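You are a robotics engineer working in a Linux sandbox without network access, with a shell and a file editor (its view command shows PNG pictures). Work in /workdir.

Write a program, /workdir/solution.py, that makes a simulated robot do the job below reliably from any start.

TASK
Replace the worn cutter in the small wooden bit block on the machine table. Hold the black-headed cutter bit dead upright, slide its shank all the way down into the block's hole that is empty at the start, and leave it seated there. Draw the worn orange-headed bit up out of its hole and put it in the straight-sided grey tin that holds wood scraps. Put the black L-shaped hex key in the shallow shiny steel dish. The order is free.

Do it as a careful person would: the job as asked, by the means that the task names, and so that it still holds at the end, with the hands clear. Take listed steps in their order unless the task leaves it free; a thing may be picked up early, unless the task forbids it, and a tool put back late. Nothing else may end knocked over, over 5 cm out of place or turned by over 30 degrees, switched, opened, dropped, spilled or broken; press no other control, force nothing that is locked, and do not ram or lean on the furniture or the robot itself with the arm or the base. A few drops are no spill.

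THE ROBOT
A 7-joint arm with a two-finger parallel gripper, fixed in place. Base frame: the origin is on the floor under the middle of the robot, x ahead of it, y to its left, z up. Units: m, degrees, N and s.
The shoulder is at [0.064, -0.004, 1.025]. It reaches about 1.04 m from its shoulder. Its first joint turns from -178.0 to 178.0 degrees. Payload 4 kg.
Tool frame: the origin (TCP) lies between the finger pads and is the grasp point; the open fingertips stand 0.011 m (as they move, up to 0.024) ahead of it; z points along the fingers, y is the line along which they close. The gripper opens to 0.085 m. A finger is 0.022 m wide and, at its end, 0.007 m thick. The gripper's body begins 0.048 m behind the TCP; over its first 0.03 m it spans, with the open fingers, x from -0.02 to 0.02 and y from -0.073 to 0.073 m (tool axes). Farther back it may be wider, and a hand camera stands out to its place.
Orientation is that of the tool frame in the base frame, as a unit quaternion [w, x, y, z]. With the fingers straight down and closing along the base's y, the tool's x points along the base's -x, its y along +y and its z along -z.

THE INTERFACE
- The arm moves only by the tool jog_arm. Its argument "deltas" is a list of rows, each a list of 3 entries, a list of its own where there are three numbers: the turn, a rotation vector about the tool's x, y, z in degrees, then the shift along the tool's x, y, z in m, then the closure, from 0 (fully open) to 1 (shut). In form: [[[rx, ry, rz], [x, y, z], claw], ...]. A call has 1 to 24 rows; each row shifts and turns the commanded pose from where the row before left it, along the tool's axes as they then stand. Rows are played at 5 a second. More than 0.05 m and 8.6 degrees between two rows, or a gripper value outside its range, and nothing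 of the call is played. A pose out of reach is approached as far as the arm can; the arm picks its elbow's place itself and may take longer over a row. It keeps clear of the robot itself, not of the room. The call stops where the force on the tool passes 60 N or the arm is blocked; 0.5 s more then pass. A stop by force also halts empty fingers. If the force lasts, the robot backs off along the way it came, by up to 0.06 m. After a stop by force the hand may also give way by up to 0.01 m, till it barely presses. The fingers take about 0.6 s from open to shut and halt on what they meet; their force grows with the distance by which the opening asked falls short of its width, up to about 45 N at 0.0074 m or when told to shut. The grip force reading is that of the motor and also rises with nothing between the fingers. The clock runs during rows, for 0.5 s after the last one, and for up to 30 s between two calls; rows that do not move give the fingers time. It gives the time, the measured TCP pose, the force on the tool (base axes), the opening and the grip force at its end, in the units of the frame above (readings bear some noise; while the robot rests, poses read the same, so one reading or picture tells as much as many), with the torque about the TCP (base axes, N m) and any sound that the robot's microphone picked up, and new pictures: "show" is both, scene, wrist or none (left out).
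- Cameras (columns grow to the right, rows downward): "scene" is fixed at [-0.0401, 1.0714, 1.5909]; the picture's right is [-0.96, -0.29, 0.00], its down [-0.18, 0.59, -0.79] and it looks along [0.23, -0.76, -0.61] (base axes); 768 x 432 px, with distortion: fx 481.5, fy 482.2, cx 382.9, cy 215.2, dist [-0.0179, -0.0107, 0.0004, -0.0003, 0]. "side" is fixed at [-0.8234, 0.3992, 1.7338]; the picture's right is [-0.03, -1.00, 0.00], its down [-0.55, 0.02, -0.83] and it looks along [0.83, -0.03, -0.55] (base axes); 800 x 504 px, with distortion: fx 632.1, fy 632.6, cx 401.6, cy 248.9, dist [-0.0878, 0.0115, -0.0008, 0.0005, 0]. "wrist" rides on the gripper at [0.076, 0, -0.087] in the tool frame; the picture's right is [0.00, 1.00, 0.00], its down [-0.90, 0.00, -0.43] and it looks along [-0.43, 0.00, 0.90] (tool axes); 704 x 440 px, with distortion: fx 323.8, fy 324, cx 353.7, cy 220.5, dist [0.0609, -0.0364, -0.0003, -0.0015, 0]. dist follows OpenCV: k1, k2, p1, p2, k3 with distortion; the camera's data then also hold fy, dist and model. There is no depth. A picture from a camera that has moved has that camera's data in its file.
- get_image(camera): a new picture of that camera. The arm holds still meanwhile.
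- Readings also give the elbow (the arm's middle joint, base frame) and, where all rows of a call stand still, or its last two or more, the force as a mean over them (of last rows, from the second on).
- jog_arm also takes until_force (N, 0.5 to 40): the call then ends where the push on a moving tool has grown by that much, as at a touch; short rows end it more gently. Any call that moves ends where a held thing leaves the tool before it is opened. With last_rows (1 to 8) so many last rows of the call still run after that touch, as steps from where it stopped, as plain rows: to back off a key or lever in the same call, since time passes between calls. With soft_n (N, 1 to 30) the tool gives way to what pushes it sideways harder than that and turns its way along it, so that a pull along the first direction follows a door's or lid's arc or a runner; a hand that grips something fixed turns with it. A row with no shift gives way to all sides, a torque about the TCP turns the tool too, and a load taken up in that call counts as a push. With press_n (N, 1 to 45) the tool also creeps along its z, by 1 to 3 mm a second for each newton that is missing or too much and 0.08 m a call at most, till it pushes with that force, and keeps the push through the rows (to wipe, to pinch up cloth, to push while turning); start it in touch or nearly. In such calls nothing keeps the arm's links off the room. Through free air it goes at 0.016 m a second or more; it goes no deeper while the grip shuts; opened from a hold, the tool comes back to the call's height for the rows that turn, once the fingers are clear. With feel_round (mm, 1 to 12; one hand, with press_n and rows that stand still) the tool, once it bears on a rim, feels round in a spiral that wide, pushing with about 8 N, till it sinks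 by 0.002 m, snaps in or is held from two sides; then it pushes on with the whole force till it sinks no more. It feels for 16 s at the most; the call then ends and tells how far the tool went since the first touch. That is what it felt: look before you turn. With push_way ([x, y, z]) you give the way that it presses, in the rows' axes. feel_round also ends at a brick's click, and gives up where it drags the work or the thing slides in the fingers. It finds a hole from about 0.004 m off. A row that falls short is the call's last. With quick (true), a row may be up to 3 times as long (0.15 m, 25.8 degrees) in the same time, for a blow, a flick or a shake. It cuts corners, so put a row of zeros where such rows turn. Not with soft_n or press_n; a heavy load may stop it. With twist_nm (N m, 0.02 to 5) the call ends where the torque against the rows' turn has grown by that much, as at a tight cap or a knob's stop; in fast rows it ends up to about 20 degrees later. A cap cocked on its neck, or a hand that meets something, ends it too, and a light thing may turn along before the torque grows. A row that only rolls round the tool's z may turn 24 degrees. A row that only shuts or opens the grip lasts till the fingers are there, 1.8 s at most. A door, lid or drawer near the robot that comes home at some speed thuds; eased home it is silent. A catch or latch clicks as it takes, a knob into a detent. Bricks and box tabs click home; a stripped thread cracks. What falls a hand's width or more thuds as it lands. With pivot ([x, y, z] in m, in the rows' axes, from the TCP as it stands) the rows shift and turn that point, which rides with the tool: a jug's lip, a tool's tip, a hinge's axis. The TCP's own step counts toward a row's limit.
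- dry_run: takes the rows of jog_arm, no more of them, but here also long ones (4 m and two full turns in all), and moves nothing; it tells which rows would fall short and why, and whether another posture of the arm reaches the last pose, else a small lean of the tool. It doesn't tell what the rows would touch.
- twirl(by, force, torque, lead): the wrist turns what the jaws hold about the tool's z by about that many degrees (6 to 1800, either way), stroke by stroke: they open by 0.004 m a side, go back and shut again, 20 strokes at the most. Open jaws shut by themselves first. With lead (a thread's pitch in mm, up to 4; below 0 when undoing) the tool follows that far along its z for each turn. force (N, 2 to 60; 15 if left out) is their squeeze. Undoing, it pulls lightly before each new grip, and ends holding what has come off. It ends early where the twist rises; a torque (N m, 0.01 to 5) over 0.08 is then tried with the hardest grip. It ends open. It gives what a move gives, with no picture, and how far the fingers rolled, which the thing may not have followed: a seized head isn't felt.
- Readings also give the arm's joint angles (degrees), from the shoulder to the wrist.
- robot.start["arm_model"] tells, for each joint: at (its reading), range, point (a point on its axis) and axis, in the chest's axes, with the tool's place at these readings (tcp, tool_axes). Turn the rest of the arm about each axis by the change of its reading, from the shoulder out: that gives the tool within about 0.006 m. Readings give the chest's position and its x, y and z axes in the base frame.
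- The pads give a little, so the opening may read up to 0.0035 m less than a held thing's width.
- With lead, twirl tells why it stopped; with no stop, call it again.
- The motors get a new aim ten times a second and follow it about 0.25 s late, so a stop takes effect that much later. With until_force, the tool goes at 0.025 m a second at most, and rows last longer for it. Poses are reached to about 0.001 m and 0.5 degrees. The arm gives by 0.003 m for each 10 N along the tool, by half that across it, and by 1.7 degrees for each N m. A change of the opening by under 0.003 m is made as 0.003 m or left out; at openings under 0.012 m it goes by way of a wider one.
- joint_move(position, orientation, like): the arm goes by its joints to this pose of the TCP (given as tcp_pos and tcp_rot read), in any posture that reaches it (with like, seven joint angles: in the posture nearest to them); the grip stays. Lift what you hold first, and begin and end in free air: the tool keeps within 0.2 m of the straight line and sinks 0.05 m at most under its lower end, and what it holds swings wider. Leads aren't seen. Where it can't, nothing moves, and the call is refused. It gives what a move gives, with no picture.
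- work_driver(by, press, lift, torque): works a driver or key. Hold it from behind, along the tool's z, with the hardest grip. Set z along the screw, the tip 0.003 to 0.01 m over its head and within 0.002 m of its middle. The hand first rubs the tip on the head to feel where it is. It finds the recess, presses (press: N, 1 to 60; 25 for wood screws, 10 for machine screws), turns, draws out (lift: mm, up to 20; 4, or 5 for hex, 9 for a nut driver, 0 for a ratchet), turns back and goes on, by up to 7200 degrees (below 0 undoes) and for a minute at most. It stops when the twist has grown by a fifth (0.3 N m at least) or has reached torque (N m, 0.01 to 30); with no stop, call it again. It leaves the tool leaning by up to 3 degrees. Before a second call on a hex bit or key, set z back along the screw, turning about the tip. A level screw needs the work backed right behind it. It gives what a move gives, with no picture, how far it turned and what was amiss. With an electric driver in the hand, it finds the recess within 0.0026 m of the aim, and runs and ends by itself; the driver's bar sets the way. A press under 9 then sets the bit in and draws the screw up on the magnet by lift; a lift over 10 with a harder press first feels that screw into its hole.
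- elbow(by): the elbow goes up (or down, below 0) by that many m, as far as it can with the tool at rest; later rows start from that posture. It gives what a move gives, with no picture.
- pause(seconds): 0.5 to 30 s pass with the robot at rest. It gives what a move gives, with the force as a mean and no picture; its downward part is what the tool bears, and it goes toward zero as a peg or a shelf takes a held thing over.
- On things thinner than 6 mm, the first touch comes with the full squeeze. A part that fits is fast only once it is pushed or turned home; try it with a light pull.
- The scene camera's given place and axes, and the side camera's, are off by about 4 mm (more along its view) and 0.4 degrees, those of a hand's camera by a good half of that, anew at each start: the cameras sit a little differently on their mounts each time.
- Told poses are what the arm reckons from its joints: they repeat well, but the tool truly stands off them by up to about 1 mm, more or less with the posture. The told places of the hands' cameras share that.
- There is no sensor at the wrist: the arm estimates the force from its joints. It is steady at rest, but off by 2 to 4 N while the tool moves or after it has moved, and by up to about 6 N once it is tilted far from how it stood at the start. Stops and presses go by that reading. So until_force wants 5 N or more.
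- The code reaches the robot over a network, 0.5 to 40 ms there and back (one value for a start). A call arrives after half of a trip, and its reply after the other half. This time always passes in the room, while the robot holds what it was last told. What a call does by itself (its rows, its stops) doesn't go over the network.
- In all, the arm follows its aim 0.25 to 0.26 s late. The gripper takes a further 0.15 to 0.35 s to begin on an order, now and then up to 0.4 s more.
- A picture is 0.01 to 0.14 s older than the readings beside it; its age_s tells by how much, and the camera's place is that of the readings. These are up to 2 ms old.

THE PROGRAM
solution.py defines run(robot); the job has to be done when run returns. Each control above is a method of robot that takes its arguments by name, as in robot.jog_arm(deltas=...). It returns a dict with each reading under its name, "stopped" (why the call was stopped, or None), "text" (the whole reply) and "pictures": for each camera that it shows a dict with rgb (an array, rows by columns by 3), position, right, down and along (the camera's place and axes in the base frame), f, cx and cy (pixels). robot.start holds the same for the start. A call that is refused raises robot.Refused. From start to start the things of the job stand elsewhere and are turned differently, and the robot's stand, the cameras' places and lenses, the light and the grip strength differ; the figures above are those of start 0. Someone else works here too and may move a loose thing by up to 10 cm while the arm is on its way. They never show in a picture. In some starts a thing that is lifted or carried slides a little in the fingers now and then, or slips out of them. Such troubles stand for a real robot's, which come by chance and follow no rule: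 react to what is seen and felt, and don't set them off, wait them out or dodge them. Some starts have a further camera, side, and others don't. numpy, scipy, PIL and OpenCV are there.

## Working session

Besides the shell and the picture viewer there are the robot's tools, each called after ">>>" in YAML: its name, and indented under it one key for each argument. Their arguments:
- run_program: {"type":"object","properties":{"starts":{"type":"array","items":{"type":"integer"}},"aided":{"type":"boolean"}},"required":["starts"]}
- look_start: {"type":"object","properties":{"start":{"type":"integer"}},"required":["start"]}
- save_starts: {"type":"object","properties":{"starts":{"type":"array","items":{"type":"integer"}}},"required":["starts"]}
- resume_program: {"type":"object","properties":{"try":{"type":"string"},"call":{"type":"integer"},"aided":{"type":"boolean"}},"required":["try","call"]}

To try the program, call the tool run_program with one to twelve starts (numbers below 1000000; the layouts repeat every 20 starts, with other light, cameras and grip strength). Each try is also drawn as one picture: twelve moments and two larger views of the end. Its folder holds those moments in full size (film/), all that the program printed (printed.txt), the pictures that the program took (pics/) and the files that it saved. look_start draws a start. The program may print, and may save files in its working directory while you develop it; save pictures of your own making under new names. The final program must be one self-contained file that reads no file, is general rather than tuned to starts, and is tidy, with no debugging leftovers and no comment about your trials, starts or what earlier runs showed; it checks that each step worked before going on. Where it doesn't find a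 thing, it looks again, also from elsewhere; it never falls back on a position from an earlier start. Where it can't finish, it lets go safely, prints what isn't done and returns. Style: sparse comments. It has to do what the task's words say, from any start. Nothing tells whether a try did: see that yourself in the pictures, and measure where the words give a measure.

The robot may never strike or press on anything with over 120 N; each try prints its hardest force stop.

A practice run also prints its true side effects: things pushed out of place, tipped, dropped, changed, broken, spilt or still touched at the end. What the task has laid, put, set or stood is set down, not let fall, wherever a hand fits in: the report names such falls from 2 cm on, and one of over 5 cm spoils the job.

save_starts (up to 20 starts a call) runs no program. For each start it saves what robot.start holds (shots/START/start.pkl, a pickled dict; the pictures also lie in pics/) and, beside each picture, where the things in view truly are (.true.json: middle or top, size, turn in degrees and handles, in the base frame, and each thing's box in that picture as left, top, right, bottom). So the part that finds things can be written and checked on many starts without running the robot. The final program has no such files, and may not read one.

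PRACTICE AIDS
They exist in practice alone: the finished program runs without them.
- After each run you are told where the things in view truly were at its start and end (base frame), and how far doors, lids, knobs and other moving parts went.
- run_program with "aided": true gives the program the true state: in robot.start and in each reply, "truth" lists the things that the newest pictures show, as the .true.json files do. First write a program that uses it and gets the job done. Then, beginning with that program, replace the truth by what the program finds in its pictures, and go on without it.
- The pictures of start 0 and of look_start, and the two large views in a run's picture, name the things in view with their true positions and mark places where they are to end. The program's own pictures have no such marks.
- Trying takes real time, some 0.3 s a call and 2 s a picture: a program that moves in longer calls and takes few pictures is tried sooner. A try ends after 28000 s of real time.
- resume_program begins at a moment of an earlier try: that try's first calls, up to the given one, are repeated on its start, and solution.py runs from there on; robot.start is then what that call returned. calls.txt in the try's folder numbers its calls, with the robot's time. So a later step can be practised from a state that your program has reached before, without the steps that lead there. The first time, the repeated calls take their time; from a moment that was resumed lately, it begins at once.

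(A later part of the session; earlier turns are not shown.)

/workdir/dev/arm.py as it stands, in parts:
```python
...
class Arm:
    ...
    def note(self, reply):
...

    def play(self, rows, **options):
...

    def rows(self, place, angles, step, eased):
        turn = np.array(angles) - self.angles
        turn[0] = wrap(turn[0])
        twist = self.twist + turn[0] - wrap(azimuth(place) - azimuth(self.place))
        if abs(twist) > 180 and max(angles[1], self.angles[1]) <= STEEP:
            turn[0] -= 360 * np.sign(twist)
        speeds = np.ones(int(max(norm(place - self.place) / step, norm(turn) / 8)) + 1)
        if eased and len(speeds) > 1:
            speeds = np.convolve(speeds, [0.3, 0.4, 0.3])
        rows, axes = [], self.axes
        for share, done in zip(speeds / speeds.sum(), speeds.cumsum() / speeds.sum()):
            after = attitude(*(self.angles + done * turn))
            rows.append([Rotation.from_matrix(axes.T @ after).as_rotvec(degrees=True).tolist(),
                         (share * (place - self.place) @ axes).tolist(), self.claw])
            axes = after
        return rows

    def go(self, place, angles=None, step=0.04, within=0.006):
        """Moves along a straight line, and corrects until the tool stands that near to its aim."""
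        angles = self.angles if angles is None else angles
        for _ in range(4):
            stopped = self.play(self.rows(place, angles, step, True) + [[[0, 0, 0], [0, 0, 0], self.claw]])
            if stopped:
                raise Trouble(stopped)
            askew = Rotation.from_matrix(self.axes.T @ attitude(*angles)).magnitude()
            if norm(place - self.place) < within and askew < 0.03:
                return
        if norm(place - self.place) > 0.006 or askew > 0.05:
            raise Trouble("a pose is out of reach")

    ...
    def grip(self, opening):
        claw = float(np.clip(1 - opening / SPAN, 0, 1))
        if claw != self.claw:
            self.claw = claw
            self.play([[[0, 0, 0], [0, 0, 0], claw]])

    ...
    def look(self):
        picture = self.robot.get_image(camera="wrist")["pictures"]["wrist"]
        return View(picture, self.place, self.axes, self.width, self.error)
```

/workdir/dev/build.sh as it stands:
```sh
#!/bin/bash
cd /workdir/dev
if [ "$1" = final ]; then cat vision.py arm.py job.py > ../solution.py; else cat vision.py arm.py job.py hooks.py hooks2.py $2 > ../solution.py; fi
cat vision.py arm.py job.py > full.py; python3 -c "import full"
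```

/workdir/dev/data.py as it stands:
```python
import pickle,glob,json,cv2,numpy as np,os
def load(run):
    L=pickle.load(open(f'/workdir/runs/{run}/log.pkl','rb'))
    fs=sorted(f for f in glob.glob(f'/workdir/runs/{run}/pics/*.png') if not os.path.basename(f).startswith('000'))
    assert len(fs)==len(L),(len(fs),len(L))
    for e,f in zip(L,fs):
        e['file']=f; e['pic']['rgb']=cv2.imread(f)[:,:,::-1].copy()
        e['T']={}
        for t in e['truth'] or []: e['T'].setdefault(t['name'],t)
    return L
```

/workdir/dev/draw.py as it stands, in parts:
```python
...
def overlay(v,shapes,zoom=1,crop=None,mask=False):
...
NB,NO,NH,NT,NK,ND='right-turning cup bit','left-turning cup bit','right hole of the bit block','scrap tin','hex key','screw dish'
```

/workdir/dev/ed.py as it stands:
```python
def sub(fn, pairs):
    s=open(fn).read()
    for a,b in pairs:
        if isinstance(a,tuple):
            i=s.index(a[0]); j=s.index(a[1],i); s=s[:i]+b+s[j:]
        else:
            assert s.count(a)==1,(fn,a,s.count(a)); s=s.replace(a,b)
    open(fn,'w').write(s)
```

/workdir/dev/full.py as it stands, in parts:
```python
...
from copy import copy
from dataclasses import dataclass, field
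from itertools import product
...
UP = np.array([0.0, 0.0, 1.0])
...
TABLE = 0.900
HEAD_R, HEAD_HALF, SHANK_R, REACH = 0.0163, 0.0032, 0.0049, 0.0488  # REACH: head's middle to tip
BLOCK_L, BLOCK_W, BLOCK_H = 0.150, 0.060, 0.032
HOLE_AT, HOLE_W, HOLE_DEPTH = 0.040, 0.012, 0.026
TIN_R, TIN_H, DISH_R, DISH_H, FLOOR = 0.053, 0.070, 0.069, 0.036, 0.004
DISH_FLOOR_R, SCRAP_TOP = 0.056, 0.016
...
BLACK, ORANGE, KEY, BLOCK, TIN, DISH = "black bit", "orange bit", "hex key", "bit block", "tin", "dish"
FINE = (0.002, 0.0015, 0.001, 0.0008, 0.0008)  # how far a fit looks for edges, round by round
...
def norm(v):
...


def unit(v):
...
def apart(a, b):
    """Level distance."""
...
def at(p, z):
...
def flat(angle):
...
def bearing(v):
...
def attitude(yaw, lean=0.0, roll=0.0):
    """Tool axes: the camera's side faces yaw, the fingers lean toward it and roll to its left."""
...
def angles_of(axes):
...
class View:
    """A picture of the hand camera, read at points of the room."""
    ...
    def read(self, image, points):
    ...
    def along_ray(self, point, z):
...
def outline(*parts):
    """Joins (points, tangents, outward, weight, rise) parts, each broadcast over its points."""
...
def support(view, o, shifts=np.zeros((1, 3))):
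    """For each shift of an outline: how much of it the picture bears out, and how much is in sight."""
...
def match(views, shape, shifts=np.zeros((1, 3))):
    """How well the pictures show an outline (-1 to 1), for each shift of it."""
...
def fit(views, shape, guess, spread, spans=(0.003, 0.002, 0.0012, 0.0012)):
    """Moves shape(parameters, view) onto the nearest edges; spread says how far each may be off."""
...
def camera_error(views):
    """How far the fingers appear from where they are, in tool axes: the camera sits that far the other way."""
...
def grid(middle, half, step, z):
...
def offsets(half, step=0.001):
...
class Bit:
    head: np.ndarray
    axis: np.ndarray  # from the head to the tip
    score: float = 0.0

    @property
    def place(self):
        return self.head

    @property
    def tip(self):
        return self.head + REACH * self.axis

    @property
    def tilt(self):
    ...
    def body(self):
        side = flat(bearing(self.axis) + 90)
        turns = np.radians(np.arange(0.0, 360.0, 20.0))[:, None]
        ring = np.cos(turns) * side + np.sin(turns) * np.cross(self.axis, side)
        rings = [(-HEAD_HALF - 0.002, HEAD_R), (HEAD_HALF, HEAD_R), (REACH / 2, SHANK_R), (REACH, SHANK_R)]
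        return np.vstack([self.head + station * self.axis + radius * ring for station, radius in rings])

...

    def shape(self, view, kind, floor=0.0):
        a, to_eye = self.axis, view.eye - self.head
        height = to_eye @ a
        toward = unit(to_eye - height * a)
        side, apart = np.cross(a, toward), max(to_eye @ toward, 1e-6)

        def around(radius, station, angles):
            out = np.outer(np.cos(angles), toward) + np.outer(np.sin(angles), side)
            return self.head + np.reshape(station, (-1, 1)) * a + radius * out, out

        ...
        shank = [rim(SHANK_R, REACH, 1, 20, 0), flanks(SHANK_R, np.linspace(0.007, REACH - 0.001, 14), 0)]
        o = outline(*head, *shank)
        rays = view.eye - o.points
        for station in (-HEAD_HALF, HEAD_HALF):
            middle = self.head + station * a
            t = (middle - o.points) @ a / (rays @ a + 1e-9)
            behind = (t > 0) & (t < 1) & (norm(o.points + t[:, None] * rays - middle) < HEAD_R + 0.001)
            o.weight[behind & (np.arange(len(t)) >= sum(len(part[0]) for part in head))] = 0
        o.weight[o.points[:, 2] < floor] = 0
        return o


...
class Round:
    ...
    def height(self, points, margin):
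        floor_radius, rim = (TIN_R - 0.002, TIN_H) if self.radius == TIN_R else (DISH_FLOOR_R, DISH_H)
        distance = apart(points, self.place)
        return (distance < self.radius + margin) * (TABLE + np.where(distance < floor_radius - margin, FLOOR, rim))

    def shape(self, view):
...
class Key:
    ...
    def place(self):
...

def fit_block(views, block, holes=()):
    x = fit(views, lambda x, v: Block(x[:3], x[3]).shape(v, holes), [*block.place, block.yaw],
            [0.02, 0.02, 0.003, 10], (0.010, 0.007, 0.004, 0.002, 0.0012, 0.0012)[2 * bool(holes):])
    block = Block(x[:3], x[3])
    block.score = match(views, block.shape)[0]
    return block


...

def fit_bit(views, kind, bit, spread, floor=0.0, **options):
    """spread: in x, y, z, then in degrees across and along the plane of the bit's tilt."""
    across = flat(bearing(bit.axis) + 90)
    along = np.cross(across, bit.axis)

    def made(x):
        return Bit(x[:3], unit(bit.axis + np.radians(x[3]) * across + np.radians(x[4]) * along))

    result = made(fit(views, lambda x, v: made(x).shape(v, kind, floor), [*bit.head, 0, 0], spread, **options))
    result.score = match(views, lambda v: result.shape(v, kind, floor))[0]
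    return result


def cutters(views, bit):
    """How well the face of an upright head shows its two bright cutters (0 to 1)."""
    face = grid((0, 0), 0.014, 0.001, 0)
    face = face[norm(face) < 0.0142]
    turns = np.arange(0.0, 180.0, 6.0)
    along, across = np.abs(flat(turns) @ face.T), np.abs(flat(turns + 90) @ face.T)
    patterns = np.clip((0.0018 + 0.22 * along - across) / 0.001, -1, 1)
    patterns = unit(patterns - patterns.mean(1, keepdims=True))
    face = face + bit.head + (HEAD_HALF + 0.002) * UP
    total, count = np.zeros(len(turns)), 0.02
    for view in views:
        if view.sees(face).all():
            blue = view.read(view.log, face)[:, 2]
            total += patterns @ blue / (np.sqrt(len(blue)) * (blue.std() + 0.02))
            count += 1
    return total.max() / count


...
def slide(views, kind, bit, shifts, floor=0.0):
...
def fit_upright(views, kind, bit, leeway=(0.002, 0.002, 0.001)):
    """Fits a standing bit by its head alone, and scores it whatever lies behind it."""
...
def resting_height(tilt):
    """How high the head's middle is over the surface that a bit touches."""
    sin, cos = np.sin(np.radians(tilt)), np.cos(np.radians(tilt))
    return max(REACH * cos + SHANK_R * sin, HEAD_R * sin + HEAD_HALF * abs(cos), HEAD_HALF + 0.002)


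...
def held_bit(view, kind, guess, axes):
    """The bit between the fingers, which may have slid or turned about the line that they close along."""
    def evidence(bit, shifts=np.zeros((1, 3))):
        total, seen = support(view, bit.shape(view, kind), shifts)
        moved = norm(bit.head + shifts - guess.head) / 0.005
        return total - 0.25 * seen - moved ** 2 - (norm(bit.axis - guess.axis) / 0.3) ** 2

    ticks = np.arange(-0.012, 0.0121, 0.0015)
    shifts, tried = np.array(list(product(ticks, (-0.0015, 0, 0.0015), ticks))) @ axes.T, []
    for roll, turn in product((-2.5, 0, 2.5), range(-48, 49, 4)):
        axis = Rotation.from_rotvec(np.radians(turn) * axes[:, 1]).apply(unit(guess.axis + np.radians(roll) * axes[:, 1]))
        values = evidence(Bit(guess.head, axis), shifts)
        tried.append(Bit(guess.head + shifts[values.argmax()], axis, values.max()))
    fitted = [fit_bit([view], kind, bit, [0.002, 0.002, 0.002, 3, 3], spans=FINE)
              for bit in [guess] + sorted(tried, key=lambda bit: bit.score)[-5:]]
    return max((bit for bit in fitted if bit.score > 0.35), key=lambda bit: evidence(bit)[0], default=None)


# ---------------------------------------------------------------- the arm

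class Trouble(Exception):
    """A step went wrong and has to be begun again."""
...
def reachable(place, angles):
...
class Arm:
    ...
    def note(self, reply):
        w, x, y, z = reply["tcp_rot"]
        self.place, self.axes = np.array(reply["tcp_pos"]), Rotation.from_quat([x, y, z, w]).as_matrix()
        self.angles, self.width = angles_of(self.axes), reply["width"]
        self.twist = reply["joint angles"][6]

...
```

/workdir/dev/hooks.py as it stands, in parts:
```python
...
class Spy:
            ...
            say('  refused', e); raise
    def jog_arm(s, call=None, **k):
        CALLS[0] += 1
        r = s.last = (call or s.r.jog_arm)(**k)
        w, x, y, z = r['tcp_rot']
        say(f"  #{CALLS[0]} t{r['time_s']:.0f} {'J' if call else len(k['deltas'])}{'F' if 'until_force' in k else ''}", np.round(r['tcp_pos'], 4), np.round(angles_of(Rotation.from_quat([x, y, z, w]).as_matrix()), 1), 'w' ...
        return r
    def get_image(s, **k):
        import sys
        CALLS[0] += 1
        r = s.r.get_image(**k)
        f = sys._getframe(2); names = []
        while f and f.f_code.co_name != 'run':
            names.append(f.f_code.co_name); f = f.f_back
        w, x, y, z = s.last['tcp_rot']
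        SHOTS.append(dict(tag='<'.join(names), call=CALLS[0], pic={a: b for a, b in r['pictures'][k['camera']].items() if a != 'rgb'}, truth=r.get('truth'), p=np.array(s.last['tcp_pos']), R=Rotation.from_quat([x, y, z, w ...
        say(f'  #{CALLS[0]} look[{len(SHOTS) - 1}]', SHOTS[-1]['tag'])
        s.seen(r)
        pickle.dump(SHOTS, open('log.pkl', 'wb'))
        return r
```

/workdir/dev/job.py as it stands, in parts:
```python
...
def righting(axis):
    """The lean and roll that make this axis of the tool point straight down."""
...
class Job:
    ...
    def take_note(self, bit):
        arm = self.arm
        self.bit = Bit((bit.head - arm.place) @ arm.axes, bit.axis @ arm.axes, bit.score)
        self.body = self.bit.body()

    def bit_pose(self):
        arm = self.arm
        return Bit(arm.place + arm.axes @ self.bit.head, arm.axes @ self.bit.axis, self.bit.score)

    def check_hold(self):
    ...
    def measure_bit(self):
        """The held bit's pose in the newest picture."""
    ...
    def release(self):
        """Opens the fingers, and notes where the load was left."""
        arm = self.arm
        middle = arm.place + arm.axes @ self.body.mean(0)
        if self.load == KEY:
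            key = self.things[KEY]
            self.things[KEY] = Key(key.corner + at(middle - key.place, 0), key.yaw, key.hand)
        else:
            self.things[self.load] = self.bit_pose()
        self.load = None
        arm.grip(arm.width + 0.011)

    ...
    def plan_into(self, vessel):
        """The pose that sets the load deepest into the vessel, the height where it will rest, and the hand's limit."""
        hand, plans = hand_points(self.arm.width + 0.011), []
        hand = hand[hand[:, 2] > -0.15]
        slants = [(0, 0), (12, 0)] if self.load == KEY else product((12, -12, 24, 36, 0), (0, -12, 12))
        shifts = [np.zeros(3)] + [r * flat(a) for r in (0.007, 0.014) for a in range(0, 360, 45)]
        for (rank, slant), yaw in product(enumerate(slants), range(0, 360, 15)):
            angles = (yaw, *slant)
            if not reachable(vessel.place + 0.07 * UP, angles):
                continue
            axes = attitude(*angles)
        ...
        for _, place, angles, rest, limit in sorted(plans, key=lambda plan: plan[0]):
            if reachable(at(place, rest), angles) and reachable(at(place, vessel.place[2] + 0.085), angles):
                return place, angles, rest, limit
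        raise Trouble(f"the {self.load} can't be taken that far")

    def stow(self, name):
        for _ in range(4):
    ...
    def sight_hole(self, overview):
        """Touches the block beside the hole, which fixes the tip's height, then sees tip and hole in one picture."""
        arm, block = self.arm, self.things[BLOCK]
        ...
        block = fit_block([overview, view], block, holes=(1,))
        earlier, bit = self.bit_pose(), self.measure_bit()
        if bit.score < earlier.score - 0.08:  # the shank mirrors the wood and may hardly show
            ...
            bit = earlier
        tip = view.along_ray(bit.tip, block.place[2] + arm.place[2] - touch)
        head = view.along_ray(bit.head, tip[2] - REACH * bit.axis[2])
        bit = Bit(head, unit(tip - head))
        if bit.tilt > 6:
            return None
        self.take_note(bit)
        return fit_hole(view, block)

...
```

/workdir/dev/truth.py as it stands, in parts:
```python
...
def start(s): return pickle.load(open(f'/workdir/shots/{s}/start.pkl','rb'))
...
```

View /workdir/dev/m.jpg

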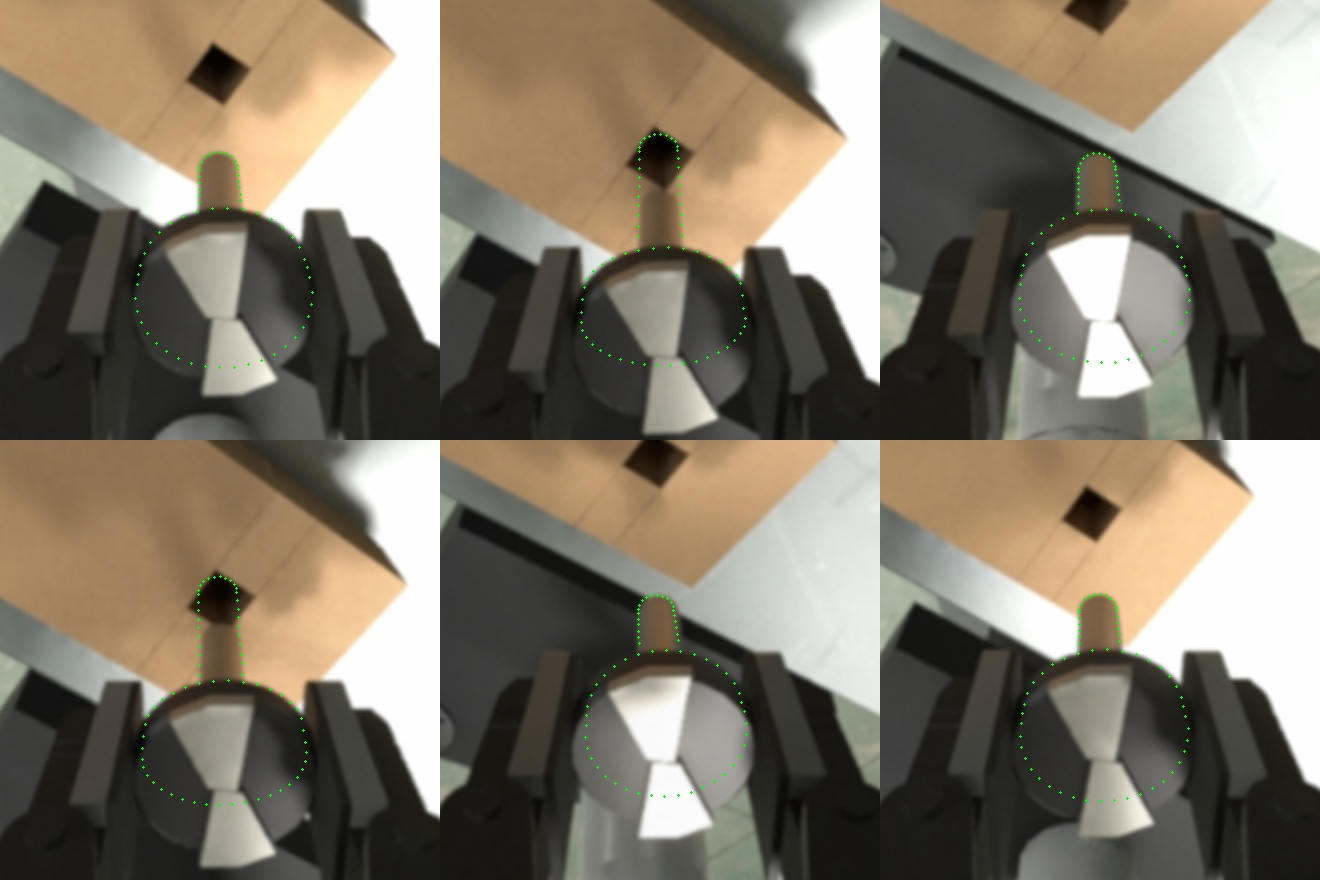

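```bash
cd /workdir/dev && cat > t17.py <<'E'
import sys,re,glob,os
from full import *
from data import *
from draw import NB,NO
ims=[]
for run in ['015_start3','014_start9','013_start12','013_start4','013_start5']:
    L=load(run); err=camera_error([View(e['pic'],e['p'],e['R'],e['width']) for e in L[:9]])
    for e in L:
        if not e['tag'].startswith('confirm'): continue
        for N,kind,tag in ((NB,BLACK,'seat_new'),(NO,ORANGE,'stow_worn')):
            t=e['T'].get(N)
            if tag not in e['tag'] or not t or t['tilt']>1: continue
            v=View(e['pic'],e['p'],e['R'],e['width'],err)
            b=fit_upright([v],kind,slide([v],None,Bit(np.array(t['centre'])+0.0218*UP,-UP),offsets(0.004),t['centre'][2]+0.015))
            g=grid((0,0),0.02,0.0001,0); R=Rotation.from_euler('z',t['yaw'],degrees=True).as_matrix()
            g=g[::-1]@R.T+b.head+(HEAD_HALF+0.002)*UP
            v.rgb=e['pic']['rgb'].astype(np.float32)
            im=np.clip(v.read(v.rgb,g),0,255).astype(np.uint8)[:,:,::-1].copy()
            im[::50,::5]=(0,255,0); im[::5,::50]=(0,255,0)
            print(run,kind,t['yaw'],np.round(R.T@unit(v.eye-b.head),2)); ims.append(im); break
ims=ims[:6]
cv2.imwrite('m.jpg',np.vstack([np.hstack(ims[i:i+3]) for i in range(0,len(ims),3)]))
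E
python3 t17.py | head -6
```

```text
Traceback (most recent call last):
  File "/workdir/dev/t17.py", line 22, in <module>
    cv2.imwrite('m.jpg',np.vstack([np.hstack(ims[i:i+3]) for i in range(0,len(ims),3)]))
                        ~~~~~~~~~^^^^^^^^^^^^^^^^^^^^^^^^^^^^^^^^^^^^^^^^^^^^^^^^^^^^^^
ValueError: need at least one array to concatenate
```

View /workdir/dev/m.jpg

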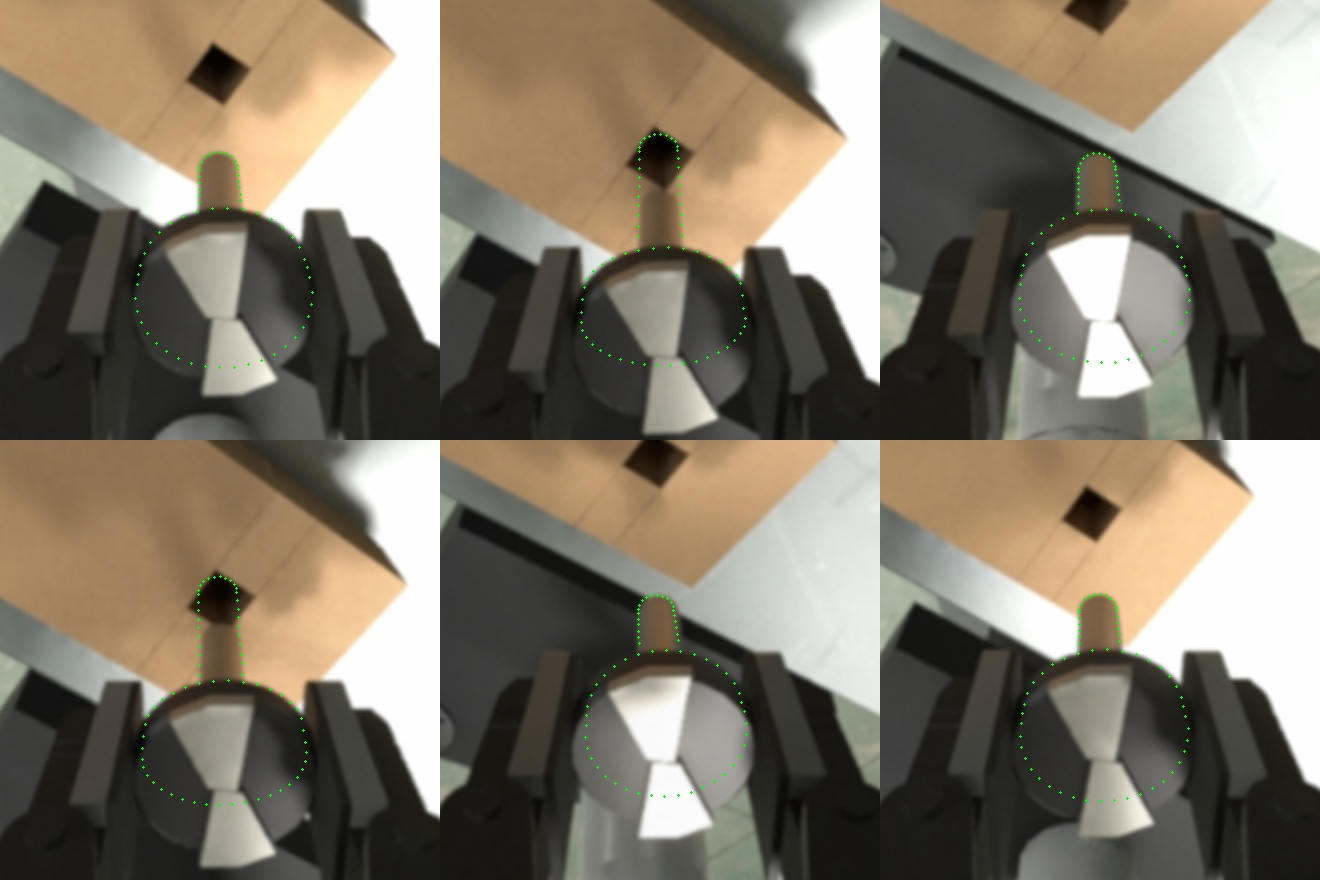

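```bash
cd /workdir/dev && sed -i "s/startswith('confirm')/startswith('look<confirm')/" t17.py && python3 t17.py | head -6
```

```text
015_start3 orange bit -90.0 [-0.33  0.37  0.87]
015_start3 black bit -165.0 [-0.49 -0.07  0.87]
014_start9 orange bit -45.0 [-0.21  0.3   0.93]
014_start9 black bit 68.0 [0.51 0.03 0.86]
013_start12 orange bit -45.0 [-0.16  0.32  0.93]
013_start12 black bit 35.0 [0.5  0.14 0.86]
```

View /workdir/dev/m.jpg

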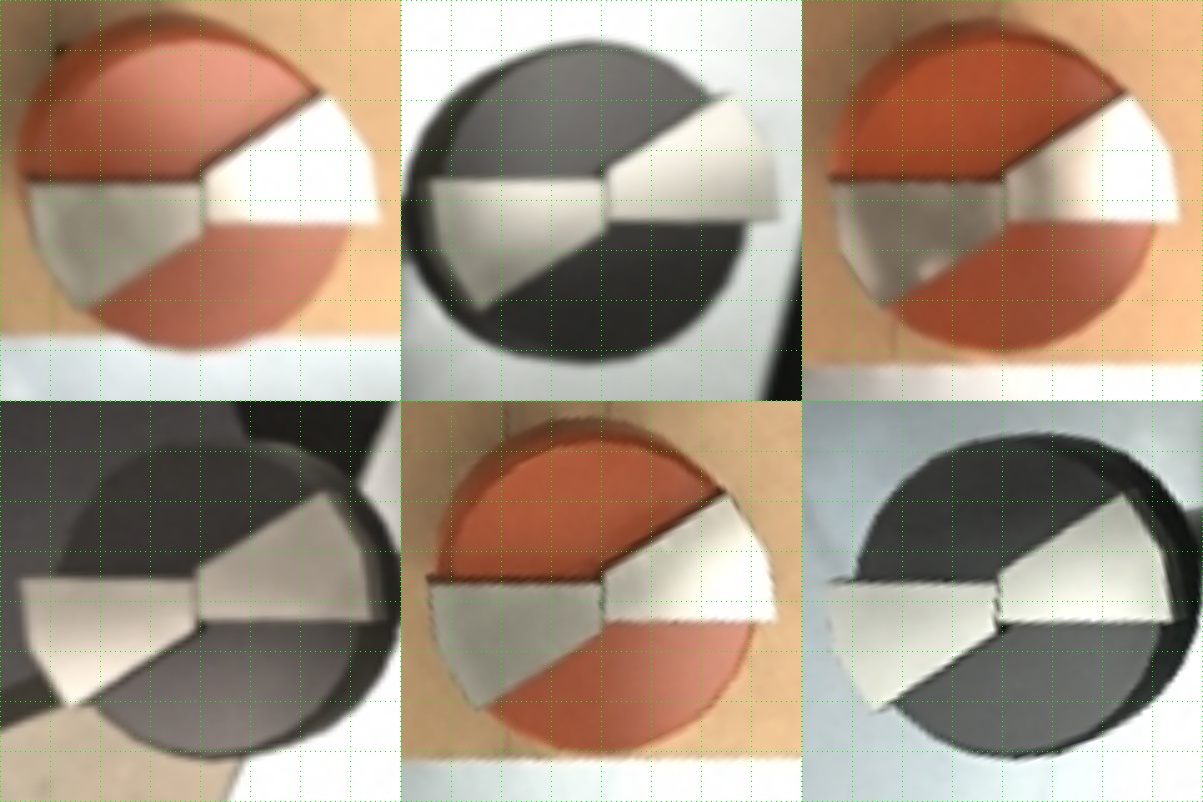

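```bash
cd /workdir/dev && python3 - <<'E'
from ed import sub
sub('vision.py',[("from dataclasses import dataclass, field","from dataclasses import dataclass, field, replace"),
("0.0163, 0.0032, 0.0049, 0.0488  # REACH: head's middle to tip\n","""0.0163, 0.0032, 0.0049, 0.0485  # REACH: head's middle to tip
CROWN = 0.0056  # head's middle to the cutters' top
CUTTER = np.array([(0.0, -0.0021), (0.0174, -0.0021), (0.0165, 0.0042), (0.0126, 0.0106), (0.0, 0.0029)])
"""),
("""    axis: np.ndarray  # from the head to the tip
    score: float = 0.0
""","""    axis: np.ndarray  # from the head to the tip
    score: float = 0.0
    edge: np.ndarray = None  # along the cutters, where that is known
"""),
("    def shape(self, view, kind, floor=0.0):\n",'''    def face(self, view=None):
        """The edges of the two cutters, bright against the head."""
        along = unit(self.edge - (self.edge @ self.axis) * self.axis)
        parts = []
        for side in (1, -1):
            corners = self.head - CROWN * self.axis + side * CUTTER @ [along, np.cross(along, self.axis)]
            for a, b, count in zip(corners, corners[1:], (10, 2, 2, 10)):
                line = np.linspace(a, b, count + 2)[1:-1]
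                parts.append((line, unit(b - a), line - corners.mean(0), 1.0, np.ones(3) / -3 * (count > 2)))
        return outline(*parts)

    def shape(self, view, kind, floor=0.0):
'''),
("""        o.weight[o.points[:, 2] < floor] = 0
        return o
""","""        o.weight[o.points[:, 2] < floor] = 0
        return o if self.edge is None else outline(astuple(o), astuple(self.face()))
"""),
("import dataclass, field, replace","import astuple, dataclass, field, replace"),
(("def fit_bit(","def cutters("),'''def fit_bit(views, kind, bit, spread, floor=0.0, **options):
    """spread: in x, y, z, then in degrees across and along the plane of the bit's tilt."""
    across = flat(bearing(bit.axis) + 90)
    turns = np.radians([np.cross(bit.axis, across), across, bit.axis])

    def made(x):
        return turned(replace(bit, head=x[:3]), x[3:] @ turns)

    result = made(fit(views, lambda x, v: made(x).shape(v, kind, floor), [*bit.head, 0, 0, 0], [*spread, 4], **options))
    result.score = match(views, lambda v: result.shape(v, kind, floor))[0]
    return result


'''),
("def fit_block(views, block, holes=()):",'''def turned(bit, rotation):
    matrix = Rotation.from_rotvec(rotation).as_matrix()
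    return replace(bit, axis=matrix @ bit.axis, edge=None if bit.edge is None else matrix @ bit.edge)


def fit_block(views, block, holes=()):'''),
("face + bit.head + (HEAD_HALF + 0.002) * UP","face + bit.head + CROWN * UP"),
("HEAD_HALF * abs(cos), HEAD_HALF + 0.002)","HEAD_HALF * abs(cos), CROWN)"),
("rings = [(-HEAD_HALF - 0.002, HEAD_R)","rings = [(-CROWN, HEAD_R)"),
(("    ticks = np.arange(-0.012, 0.0121","    return max((bit for bit in fitted"),
"""    ticks = np.arange(-0.012, 0.0121, 0.0015)
    shifts, tried = np.array(list(product(ticks, (-0.0015, 0, 0.0015), ticks))) @ axes.T, []
    if (view.eye - guess.head) @ guess.axis < 0:
        spun = (turned(replace(guess, edge=axes[:, 1]), np.radians(spin) * guess.axis) for spin in range(0, 180, 4))
        guess = max(spun, key=lambda bit: support(view, bit.face(), shifts)[0].max())
    for roll, turn in product((-2.5, 0, 2.5), range(-48, 49, 4)):
        bit = turned(guess, np.radians(turn * axes[:, 1] + roll * np.cross(guess.axis, axes[:, 1])))
        values = evidence(bit, shifts)
        tried.append(replace(bit, head=guess.head + shifts[values.argmax()], score=values.max()))
    fitted = [fit_bit([view], kind, bit, [0.002, 0.002, 0.002, 3, 3], spans=FINE)
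              for bit in [guess] + sorted(tried, key=lambda bit: bit.score)[-5:]]
"""),
("""        floor_radius, rim = (TIN_R - 0.002, TIN_H) if self.radius == TIN_R else (DISH_FLOOR_R, DISH_H)
        distance = apart(points, self.place)
        return (distance < self.radius + margin) * (TABLE + np.where(distance < floor_radius - margin, FLOOR, rim))
""","""        foot, rim = (TIN_R - 0.0021, TIN_H) if self.radius == TIN_R else (DISH_FLOOR_R, DISH_H)
        distance = apart(points, self.place)
        wall = np.interp(distance + margin, [foot, self.radius - 0.002], [FLOOR, rim])
        return (distance < self.radius + margin) * (TABLE + wall)
"""),
])
s=open('vision.py').read()
s+='''

def face_shift(view, bit):
    """How far the cutters appear from where this pose has them."""
    head = fit([view], lambda x, v: replace(bit, head=x).face(), bit.head, [0.001] * 3, FINE)
    if match([view], replace(bit, head=head).face)[0] < 0.4:
        return np.inf
    return norm(np.cross(head - bit.head, unit(bit.head - view.eye)))
'''
open('vision.py','w').write(s)
sub('job.py',[(("        earlier, bit = self.bit_pose(), self.measure_bit()","        tip = view.along_ray(bit.tip"),
"""        bit = self.bit_pose()  # the shank mirrors the wood, so it is not measured anew from so near
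        if face_shift(self.view, bit) > 0.0007:
            return None
"""),
("""        bit = Bit(head, unit(tip - head))
        if bit.tilt > 6:
            return None
        self.take_note(bit)
""","""        self.take_note(replace(bit, head=head, axis=unit(tip - head)))
"""),
("""        self.bit = Bit((bit.head - arm.place) @ arm.axes, bit.axis @ arm.axes, bit.score)
""","""        self.bit = turned(replace(bit, head=(bit.head - arm.place) @ arm.axes), -arm.rotation)
"""),
("""        return Bit(arm.place + arm.axes @ self.bit.head, arm.axes @ self.bit.axis, self.bit.score)
""","""        return turned(replace(self.bit, head=arm.place + arm.axes @ self.bit.head), arm.rotation)
"""),
("self.things[self.load] = self.bit_pose()","self.things[self.load] = replace(self.bit_pose(), edge=None)"),
("then sees tip and hole in one picture","then sees the hole from close by"),
("""            if reachable(at(place, rest), angles) and reachable(at(place, vessel.place[2] + 0.085), angles):
                return place, angles, rest, limit
""","""            if reachable(at(place, rest), angles) and reachable(at(place, vessel.place[2] + 0.085), angles):
                if max(rest, limit) + (self.body @ attitude(*angles)[2]).min() > (TABLE + vessel.place[2]) / 2 + FLOOR:
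                    raise Trouble(f"the {self.load} can't be lowered far enough with this grip")
                return place, angles, rest, limit
"""),
])
sub('arm.py',[("""        self.place, self.axes = np.array(reply["tcp_pos"]), Rotation.from_quat([x, y, z, w]).as_matrix()
""","""        turn = Rotation.from_quat([x, y, z, w])
        self.place, self.axes, self.rotation = np.array(reply["tcp_pos"]), turn.as_matrix(), turn.as_rotvec()
""")])
E
./build.sh dev; cat > t9.py <<'E'
import sys,re,time
from full import *
from data import *
from draw import overlay,NB,NH
ims=[]
for run in sys.argv[1:]:
    L=load(run)
    err=camera_error([View(e['pic'],e['p'],e['R'],e['width']) for e in L[:9]])
    prev=None; n=0
    for i,e in enumerate(L):
        if 'aim<' not in e['tag'] or 'locate' in e['tag'] or NB not in e['T'] or e['width']<0.02: continue
        n+=1
        if n>6: break
        view=View(e['pic'],e['p'],e['R'],e['width'],err); R=e['R']; t=e['T'][NB]
        level=angles_of(R)[1]>40
        g=Bit(e['p']+R@[0,0,0.011 if level else 0.009],R@([-0.97,0,0.242] if level else UP))
        t0=time.time(); b=held_bit(view,BLACK,g,R)
        if b is None: print(run,i,None); continue
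        rv=Rotation.from_matrix(R).as_rotvec()
        fs=face_shift(view,turned(replace(prev,head=e['p']+R@prev.head),rv))*1000 if prev else -1
        prev=turned(replace(b,head=(b.head-e['p'])@R),-rv)
        print(run[4:],i,e['tag'][5:10],np.round(prev.head*1000,1),np.round(righting(prev.axis),1),'tip',np.round(prev.tip*1000,1),'tilt',round(b.tilt,1),t['tilt'],'err',np.round((b.head+0.0215*b.axis-t['centre'])*1000,1),f's{b.score:.2f} fs{fs:.2f} self{face_shift(view,b)*1000:.2f}')
        ims.append(overlay(view,[b.shape(view,BLACK)],2,(b.head/2+b.tip/2,150)))
ims=ims[:12]
while len(ims)%4: ims.append(ims[0]*0)
cv2.imwrite('m.jpg',np.vstack([np.hstack(ims[i:i+4]) for i in range(0,len(ims),4)]))
E
python3 t9.py 015_start3 013_start3 013_start12 013_start4 013_start5 013_start29
```

```text
start3 17 aim<g [ 1.8 -0.6  7.5] [-0.5  0.1] tip [ 2.2 -0.6 56. ] tilt 0.5 0 err [1.  0.9 1.5] s0.72 fs-1.00 self0.01
start3 18 sight [ 1.6 -0.6  7.7] [-0.5 -0. ] tip [ 2.  -0.6 56.2] tilt 0.9 1 err [0.7 0.9 2. ] s0.66 fs0.05 self0.02
start3 19 aim<g [ 2.  -0.4  7.8] [-0.6  0. ] tip [ 2.5 -0.4 56.3] tilt 20.2 21 err [1.7 1.7 0.6] s0.74 fs0.25 self0.06
start3 20 sight [ 1.1 -0.5  8.5] [-0.6  0.1] tip [ 1.6 -0.3 57. ] tilt 1.7 2 err [0.7 1.5 1.3] s0.66 fs0.37 self0.09
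start3 21 aim<g [ 2.3 -0.8  7.5] [-0.6 -0. ] tip [ 2.8 -0.8 56. ] tilt 16.9 17 err [1.9 1.8 0.8] s0.67 fs0.38 self0.07
start3 22 aim<g [ 1.4 -0.6  7.9] [-0.4  0.1] tip [ 1.8 -0.5 56.4] tilt 2.8 3 err [0.3 0.7 1.9] s0.72 fs0.49 self0.04
start3 29 aim<g [-2.  -0.  11.7] [76.4 -1.7] tip [-49.1  -1.5  23.1] tilt 2.4 2 err [-0.7  1.8  2.5] s0.77 fs-1.00 self0.04
start3 30 sight [-0.4  0.1 10. ] [79.9  0.4] tip [-48.1   0.5  18.5] tilt 4.7 0 err [ 0.9 -1.4  4.3] s0.60 fs0.41 self0.33
start3 31 aim<g [-2.3  0.1 12. ] [76.4 -1.7] tip [-49.4  -1.3  23.4] tilt 2.6 2 err [-0.6  1.8  2.1] s0.79 fs0.53 self0.11
start3 32 sight [-5.5 -0.1 10. ] [81.  1.] tip [-53.4   0.8  17.6] tilt 5.6 2 err [ 0.7 -2.7  5.3] s0.64 fsinf self0.39
start3 33 aim<g [-9.7 -0.1 13.1] [75.8 -0.1] tip [-56.7  -0.1  25. ] tilt 5.8 8 err [-0.2 -0.1  3.3] s0.74 fs1.71 self0.07
start3 34 sight [-8.2  0.  11.4] [80.5  2.3] tip [-56.    2.   19.4] tilt 6.9 0 err [ 1.6 -1.9  4.9] s0.66 fs0.24 self0.58
start12 17 aim<g [-0.6  0.2  9.4] [-0.4  0.2] tip [-0.3  0.4 57.9] tilt 0.6 0 err [-0.3  0.7  1.3] s0.76 fs-1.00 self0.07
start12 18 sight [-0.5 -0.1  9.4] [-0.5  0.2] tip [-0.1  0.1 57.9] tilt 0.1 0 err [-0.9 -0.1  1.7] s0.72 fs0.36 self0.10
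start12 19 aim<g [-0.3  0.3  8.7] [-0.4  0.2] tip [ 0.   0.5 57.2] tilt 0.2 0 err [0.2 0.6 1.4] s0.76 fs0.53 self0.05
start12 20 sight [-0.5 -0.   9.1] [-0.4  0.2] tip [-0.2  0.2 57.6] tilt 1.5 2 err [-0.4  0.6  1.1] s0.71 fs0.36 self0.08
start12 21 aim<g [-0.6 -0.6  9.9] [-2.7  0.2] tip [ 1.7 -0.5 58.4] tilt 20.6 21 err [-1.4 -0.2  1.5] s0.80 fs0.60 self0.12
start12 22 aim<g [0.2 0.  9. ] [-2.6  0.2] tip [ 2.5  0.2 57.4] tilt 0.2 0 err [0.2 0.8 2.1] s0.77 fs0.70 self0.02
start4 17 aim<g [-0.5  0.2  9.2] [-0.5 -0.4] tip [-0.1 -0.1 57.7] tilt 0.8 1 err [ 1.   0.4 -0.4] s0.76 fs-1.00 self0.13
start4 18 sight [-0.   0.2  8.7] [-1.4 -0.5] tip [ 1.1 -0.2 57.2] tilt 0.7 1 err [1.2 0.6 0.3] s0.67 fs0.11 self0.11
start4 19 aim<g [-0.2 -0.1  9. ] [-0.5 -0.4] tip [ 0.2 -0.4 57.5] tilt 3.4 4 err [ 0.5  0.7 -0.4] s0.72 fs0.29 self0.12
start4 20 sight [-0.2  0.1  9.1] [-0.2 -0.4] tip [-0.  -0.3 57.6] tilt 0.4 1 err [ 0.9  0.4 -0.1] s0.65 fs0.13 self0.16
start4 21 aim<g [0.5 0.2 8.6] [-0.4 -0.5] tip [ 0.9 -0.2 57.1] tilt 20.7 21 err [ 1.9 -0.1 -0.6] s0.78 fs0.24 self0.10
start4 22 sight [ 0.  -0.1  9.1] [-0.  -0.4] tip [ 0.  -0.4 57.6] tilt 1.6 2 err [ 0.7  0.1 -0.1] s0.70 fs0.38 self0.16
start5 33 aim<g [-1.1  0.6  9.4] [-0.7 -0.5] tip [-0.5  0.2 57.9] tilt 0.9 0 err [0.7 0.2 0.8] s0.69 fs-1.00 self0.18
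start5 34 sight [-0.9  0.5  9.2] [-0.7 -0.5] tip [-0.3  0.1 57.7] tilt 0.4 1 err [0.8 0.7 1.4] s0.64 fs0.27 self0.19
start5 35 aim<g [-0.7  0.3  9.1] [-0.5 -0.4] tip [-0.3 -0.1 57.6] tilt 0.6 1 err [0.7 0.1 1.8] s0.71 fs0.36 self0.13
start5 36 sight [-0.3  0.4  9.4] [-0.8 -0.4] tip [ 0.4  0.  57.8] tilt 0.5 1 err [1.7 1.1 1.6] s0.62 fs0.32 self0.11
start5 37 aim<g [-0.6  0.5  9.1] [-0.6 -0.4] tip [-0.1  0.2 57.6] tilt 0.6 1 err [1.1 0.7 1.7] s0.70 fs0.37 self0.15
start5 38 sight [4.6 0.1 7.5] [-14.7  -0.5] tip [16.8 -0.3 54.4] tilt 13.6 1 err [9.1 7.6 7.3] s0.61 fs2.15 self0.42
start29 21 aim<g [-0.3 -2.   9.7] [76. -0.] tip [-47.4  -2.   21.4] tilt 1.4 1 err [-0.5 -1.3  3.2] s0.76 fs-1.00 self0.19
start29 22 sight [-0.7 -2.1  9.9] [76.2  0. ] tip [-47.8  -2.1  21.4] tilt 1.3 0 err [-1.  -1.5  2.8] s0.74 fs0.39 self0.20
start29 23 aim<g [ 0.8 -2.  10.2] [76.5  0.7] tip [-46.3  -1.4  21.5] tilt 1.6 0 err [-0.6 -0.8  5.3] s0.78 fs1.14 self0.18
start29 24 sight [ 1.4 -1.9 10.1] [76.5  0.6] tip [-45.7  -1.4  21.4] tilt 1.5 0 err [-1.1 -0.2  5.2] s0.69 fs0.46 self0.20
013_start29 25 None
013_start29 26 None
```

View /workdir/dev/m.jpg

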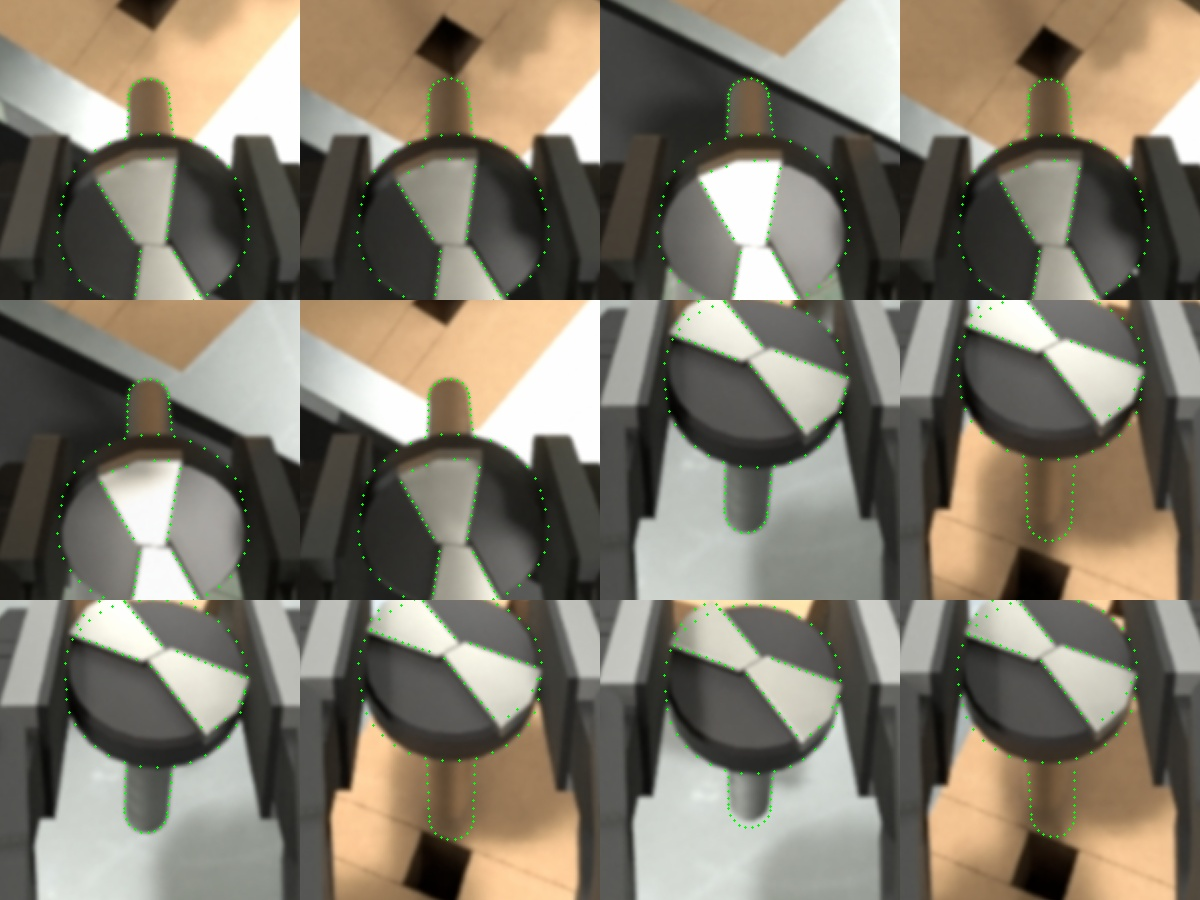

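```bash
cd /workdir/dev && python3 - <<'E'
from full import *
from data import *
import pickle
for run in ['013_start12','013_start5']:
    L=pickle.load(open(f'../runs/{run}/log.pkl','rb'))
    for e in L[14:23]:
        p=e['pic']; A=np.array([p[k] for k in ('right','down','along')])
        M=A@e['R']; 
        if e is L[14]: M0=M
        print(e['tag'][5:12],np.round((p['position']-e['p'])@e['R']*1000,2),np.round(Rotation.from_matrix(M0.T@M).as_rotvec(degrees=True),2))
s=pickle.load(open('../shots/3/start.pkl','rb')); print(s['tcp_rot'],s['tcp_pos'],{k:v for k,v in s['pictures']['wrist'].items() if k!='rgb'})
E
```

```text
look_ar [ 75.56   1.46 -86.48] [-0. -0. -0.]
look_ar [ 75.84   1.31 -86.71] [-0.04 -0.09  0.12]
confirm [ 76.12   1.4  -86.35] [-0.03 -0.09  0.03]
aim<g<s [ 75.66   1.68 -86.12] [-0.03 -0.01  0.04]
sight_h [ 75.73   1.28 -86.53] [-0.01 -0.12  0.04]
aim<g<s [ 75.72   1.72 -86.63] [-0.01 -0.07  0.04]
sight_h [ 75.69   1.38 -86.46] [-0.02 -0.04  0.04]
aim<g<s [ 74.91   0.81 -85.91] [-0.01 -0.07  0.02]
aim<g<s [ 75.46   1.48 -86.6 ] [-0.04 -0.1   0.05]
look_ar [ 76.14   0.96 -86.53] [-0. -0. -0.]
look_ar [ 75.78   1.17 -86.67] [-0.2  -0.14 -0.07]
look_ar [ 75.6    0.9  -86.81] [ 0.01 -0.14 -0.13]
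survey< [ 76.55   1.06 -86.75] [-0.01 -0.08 -0.05]
survey< [ 75.95   1.23 -86.57] [ 0.03  0.   -0.08]
survey< [ 75.73   1.45 -86.36] [-0.05 -0.07 -0.11]
survey< [ 75.15   1.3  -86.85] [ 0.04 -0.04 -0.08]
survey< [ 74.72   0.96 -87.01] [-0.08 -0.04 -0.01]
survey< [ 74.63   0.72 -87.46] [-0.04 -0.   -0.01]
[0.001, 0.0, 1.0, 0.001] [0.3345, 0.1724, 1.2056] {'position': array([0.2576, 0.1732, 1.292 ]), 'right': array([-2.4e-03,  1.0e+00, -1.0e-04]), 'down': array([0.9023, 0.0022, 0.4311]), 'along': array([ 4.311e-01,  9.000e-04, -9.023e-01]), 'f': 323.8, 'cx': 353.7, 'cy': 220.5, 'fy': 324.0, 'dist': array([ 0.0609, -0.0364, -0.0003, -0.0015,  0.    ]), 'model': 'radial', 'age_s': 0.055}
```

```bash
cd /workdir/dev && python3 - <<'E'
from ed import sub
sub('arm.py',[("""        picture = self.robot.get_image(camera="wrist")["pictures"]["wrist"]
        return View(picture, self.place, self.axes, self.width, self.error)
""",'''        """Stands still for a moment, so that picture and pose agree."""
        reply = self.robot.jog_arm(deltas=[self.still()] * 2, show="wrist")
        self.note(reply)
        return View(reply["pictures"]["wrist"], self.place, self.axes, self.width, self.error)
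'''),
("self.rows(place, angles, step, True) + [[[0, 0, 0], [0, 0, 0], self.claw]]","self.rows(place, angles, step, True) + [self.still()]"),
("self.play([[[0, 0, 0], [0, 0, 0], claw]])","self.play([self.still()])"),
("    def rows(self, place","""    def still(self):
        return [[0, 0, 0], [0, 0, 0], self.claw]

    def rows(self, place""")])
sub('hooks.py',[("    def jog_arm(s, call=None, **k):\n","    def jog_arm(s, call=None, **k):\n        if 'show' in k: return s.get_image(**k)\n"),
("r = s.r.get_image(**k)\n        f = sys._getframe(2)","r = s.last = s.r.jog_arm(**k)\n        f = sys._getframe(3)"),
("r['pictures'][k['camera']]","r['pictures']['wrist']"),
("SHOTS[-1]['tag'])","SHOTS[-1]['tag'], r['stopped'] or '')")])
E
./build.sh dev
```

```text
(no output)
```

>>> run_program:
  starts: [3]
  aided: true

```text
start 3: the program ran to its end; ended at 225 s after 117 calls; force stops 0; side effects: none; picture: runs/016_start3/film.png
truly, at the start (base frame, m): right-turning cup bit middle [0.361, 0.116, 0.927], turned -165.0 degrees; right hole of the bit block top [0.366, 0.21, 0.906], turned -90.0 degrees; left-turning cup bit middle [0.366, 0.29, 0.933], turned -90.0 degrees; scrap tin middle [0.433, 0.557, 0.935], turned 174.0 degrees; hex key middle [0.445, 0.032, 0.902], turned -122.0 degrees; screw dish middle [0.393, -0.263, 0.918], turned 12.0 degrees; bit block middle [0.366, 0.25, 0.916], turned -90.0 degrees; bored door panel middle [0.636, 0.135, 0.909], turned -89.0 degrees
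truly, at the end (base frame, m): right-turning cup bit middle [0.367, 0.21, 0.933], turned -150.0 degrees; right hole of the bit block top [0.366, 0.21, 0.906], turned -90.0 degrees; left-turning cup bit middle [0.433, 0.561, 0.921], turned -19.0 degrees; scrap tin middle [0.433, 0.557, 0.935], turned 174.0 degrees; hex key middle [0.392, -0.261, 0.906], turned 150.0 degrees; screw dish middle [0.393, -0.263, 0.918], turned 12.0 degrees; hinge arm middle [0.543, -0.211, 0.94], turned to -0.0 degrees (shut 0.0, open 100.0); hinge arm middle [0.543, -0.129, 0.94], turned to -0.0 degrees (shut 0.0, open 100.0); cup hinge middle [0.561, -0.212, 0.91], turned -93.0 degrees; cup hinge middle [0.561, -0.128, 0.91], turned -88.0 degrees; hinge arm middle [0.621, -0.212, 0.94], turned to -0.0 degrees (shut 0.0, open 100.0); hinge arm middle [0.621, -0.129, 0.94], turned to -0.0 degrees (shut 0.0, open 100.0); cup hinge middle [0.639, -0.212, 0.91], turned -90.0 degrees; hinge tray middle [0.651, -0.17, 0.914], turned -90.0 degrees; cup hinge middle [0.639, -0.128, 0.91], turned -86.0 degrees; hinge arm middle [0.699, -0.213, 0.94], turned to -0.0 degrees (shut 0.0, open 100.0)
truly, parts that move: hinge arm turns from 0 (shut) to 100 (open) degrees: -0 at the start, -0 to -0 on the way, -0 at the end; hinge arm turns from 0 (shut) to 100 (open) degrees: -0 at the start, -0 to -0 on the way, -0 at the end; hinge arm turns from 0 (shut) to 100 (open) degrees: -0 at the start, -0 to -0 on the way, -0 at the end; hinge arm turns from 0 (shut) to 100 (open) degrees: -0 at the start, -0 to -0 on the way, -0 at the end; hinge arm turns from 0 (shut) to 100 (open) degrees: -0 at the start, -0 to -0 on the way, -0 at the end; hinge arm turns from 0 (shut) to 100 (open) degrees: -0 at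 the start, -0 to -0 on the way, -0 at the end; hinge arm turns from 0 (shut) to 100 (open) degrees: -0 at the start, -0 to -0 on the way, -0 at the end; mains switch turns from 0 (shut) to 90 (open) degrees: 90 at the start, 90 to 90 on the way, 90 at the end
trouble: the hex key isn't where it was
Done: the new bit is seated, the worn bit is in the tin and the hex key is in the dish.
```

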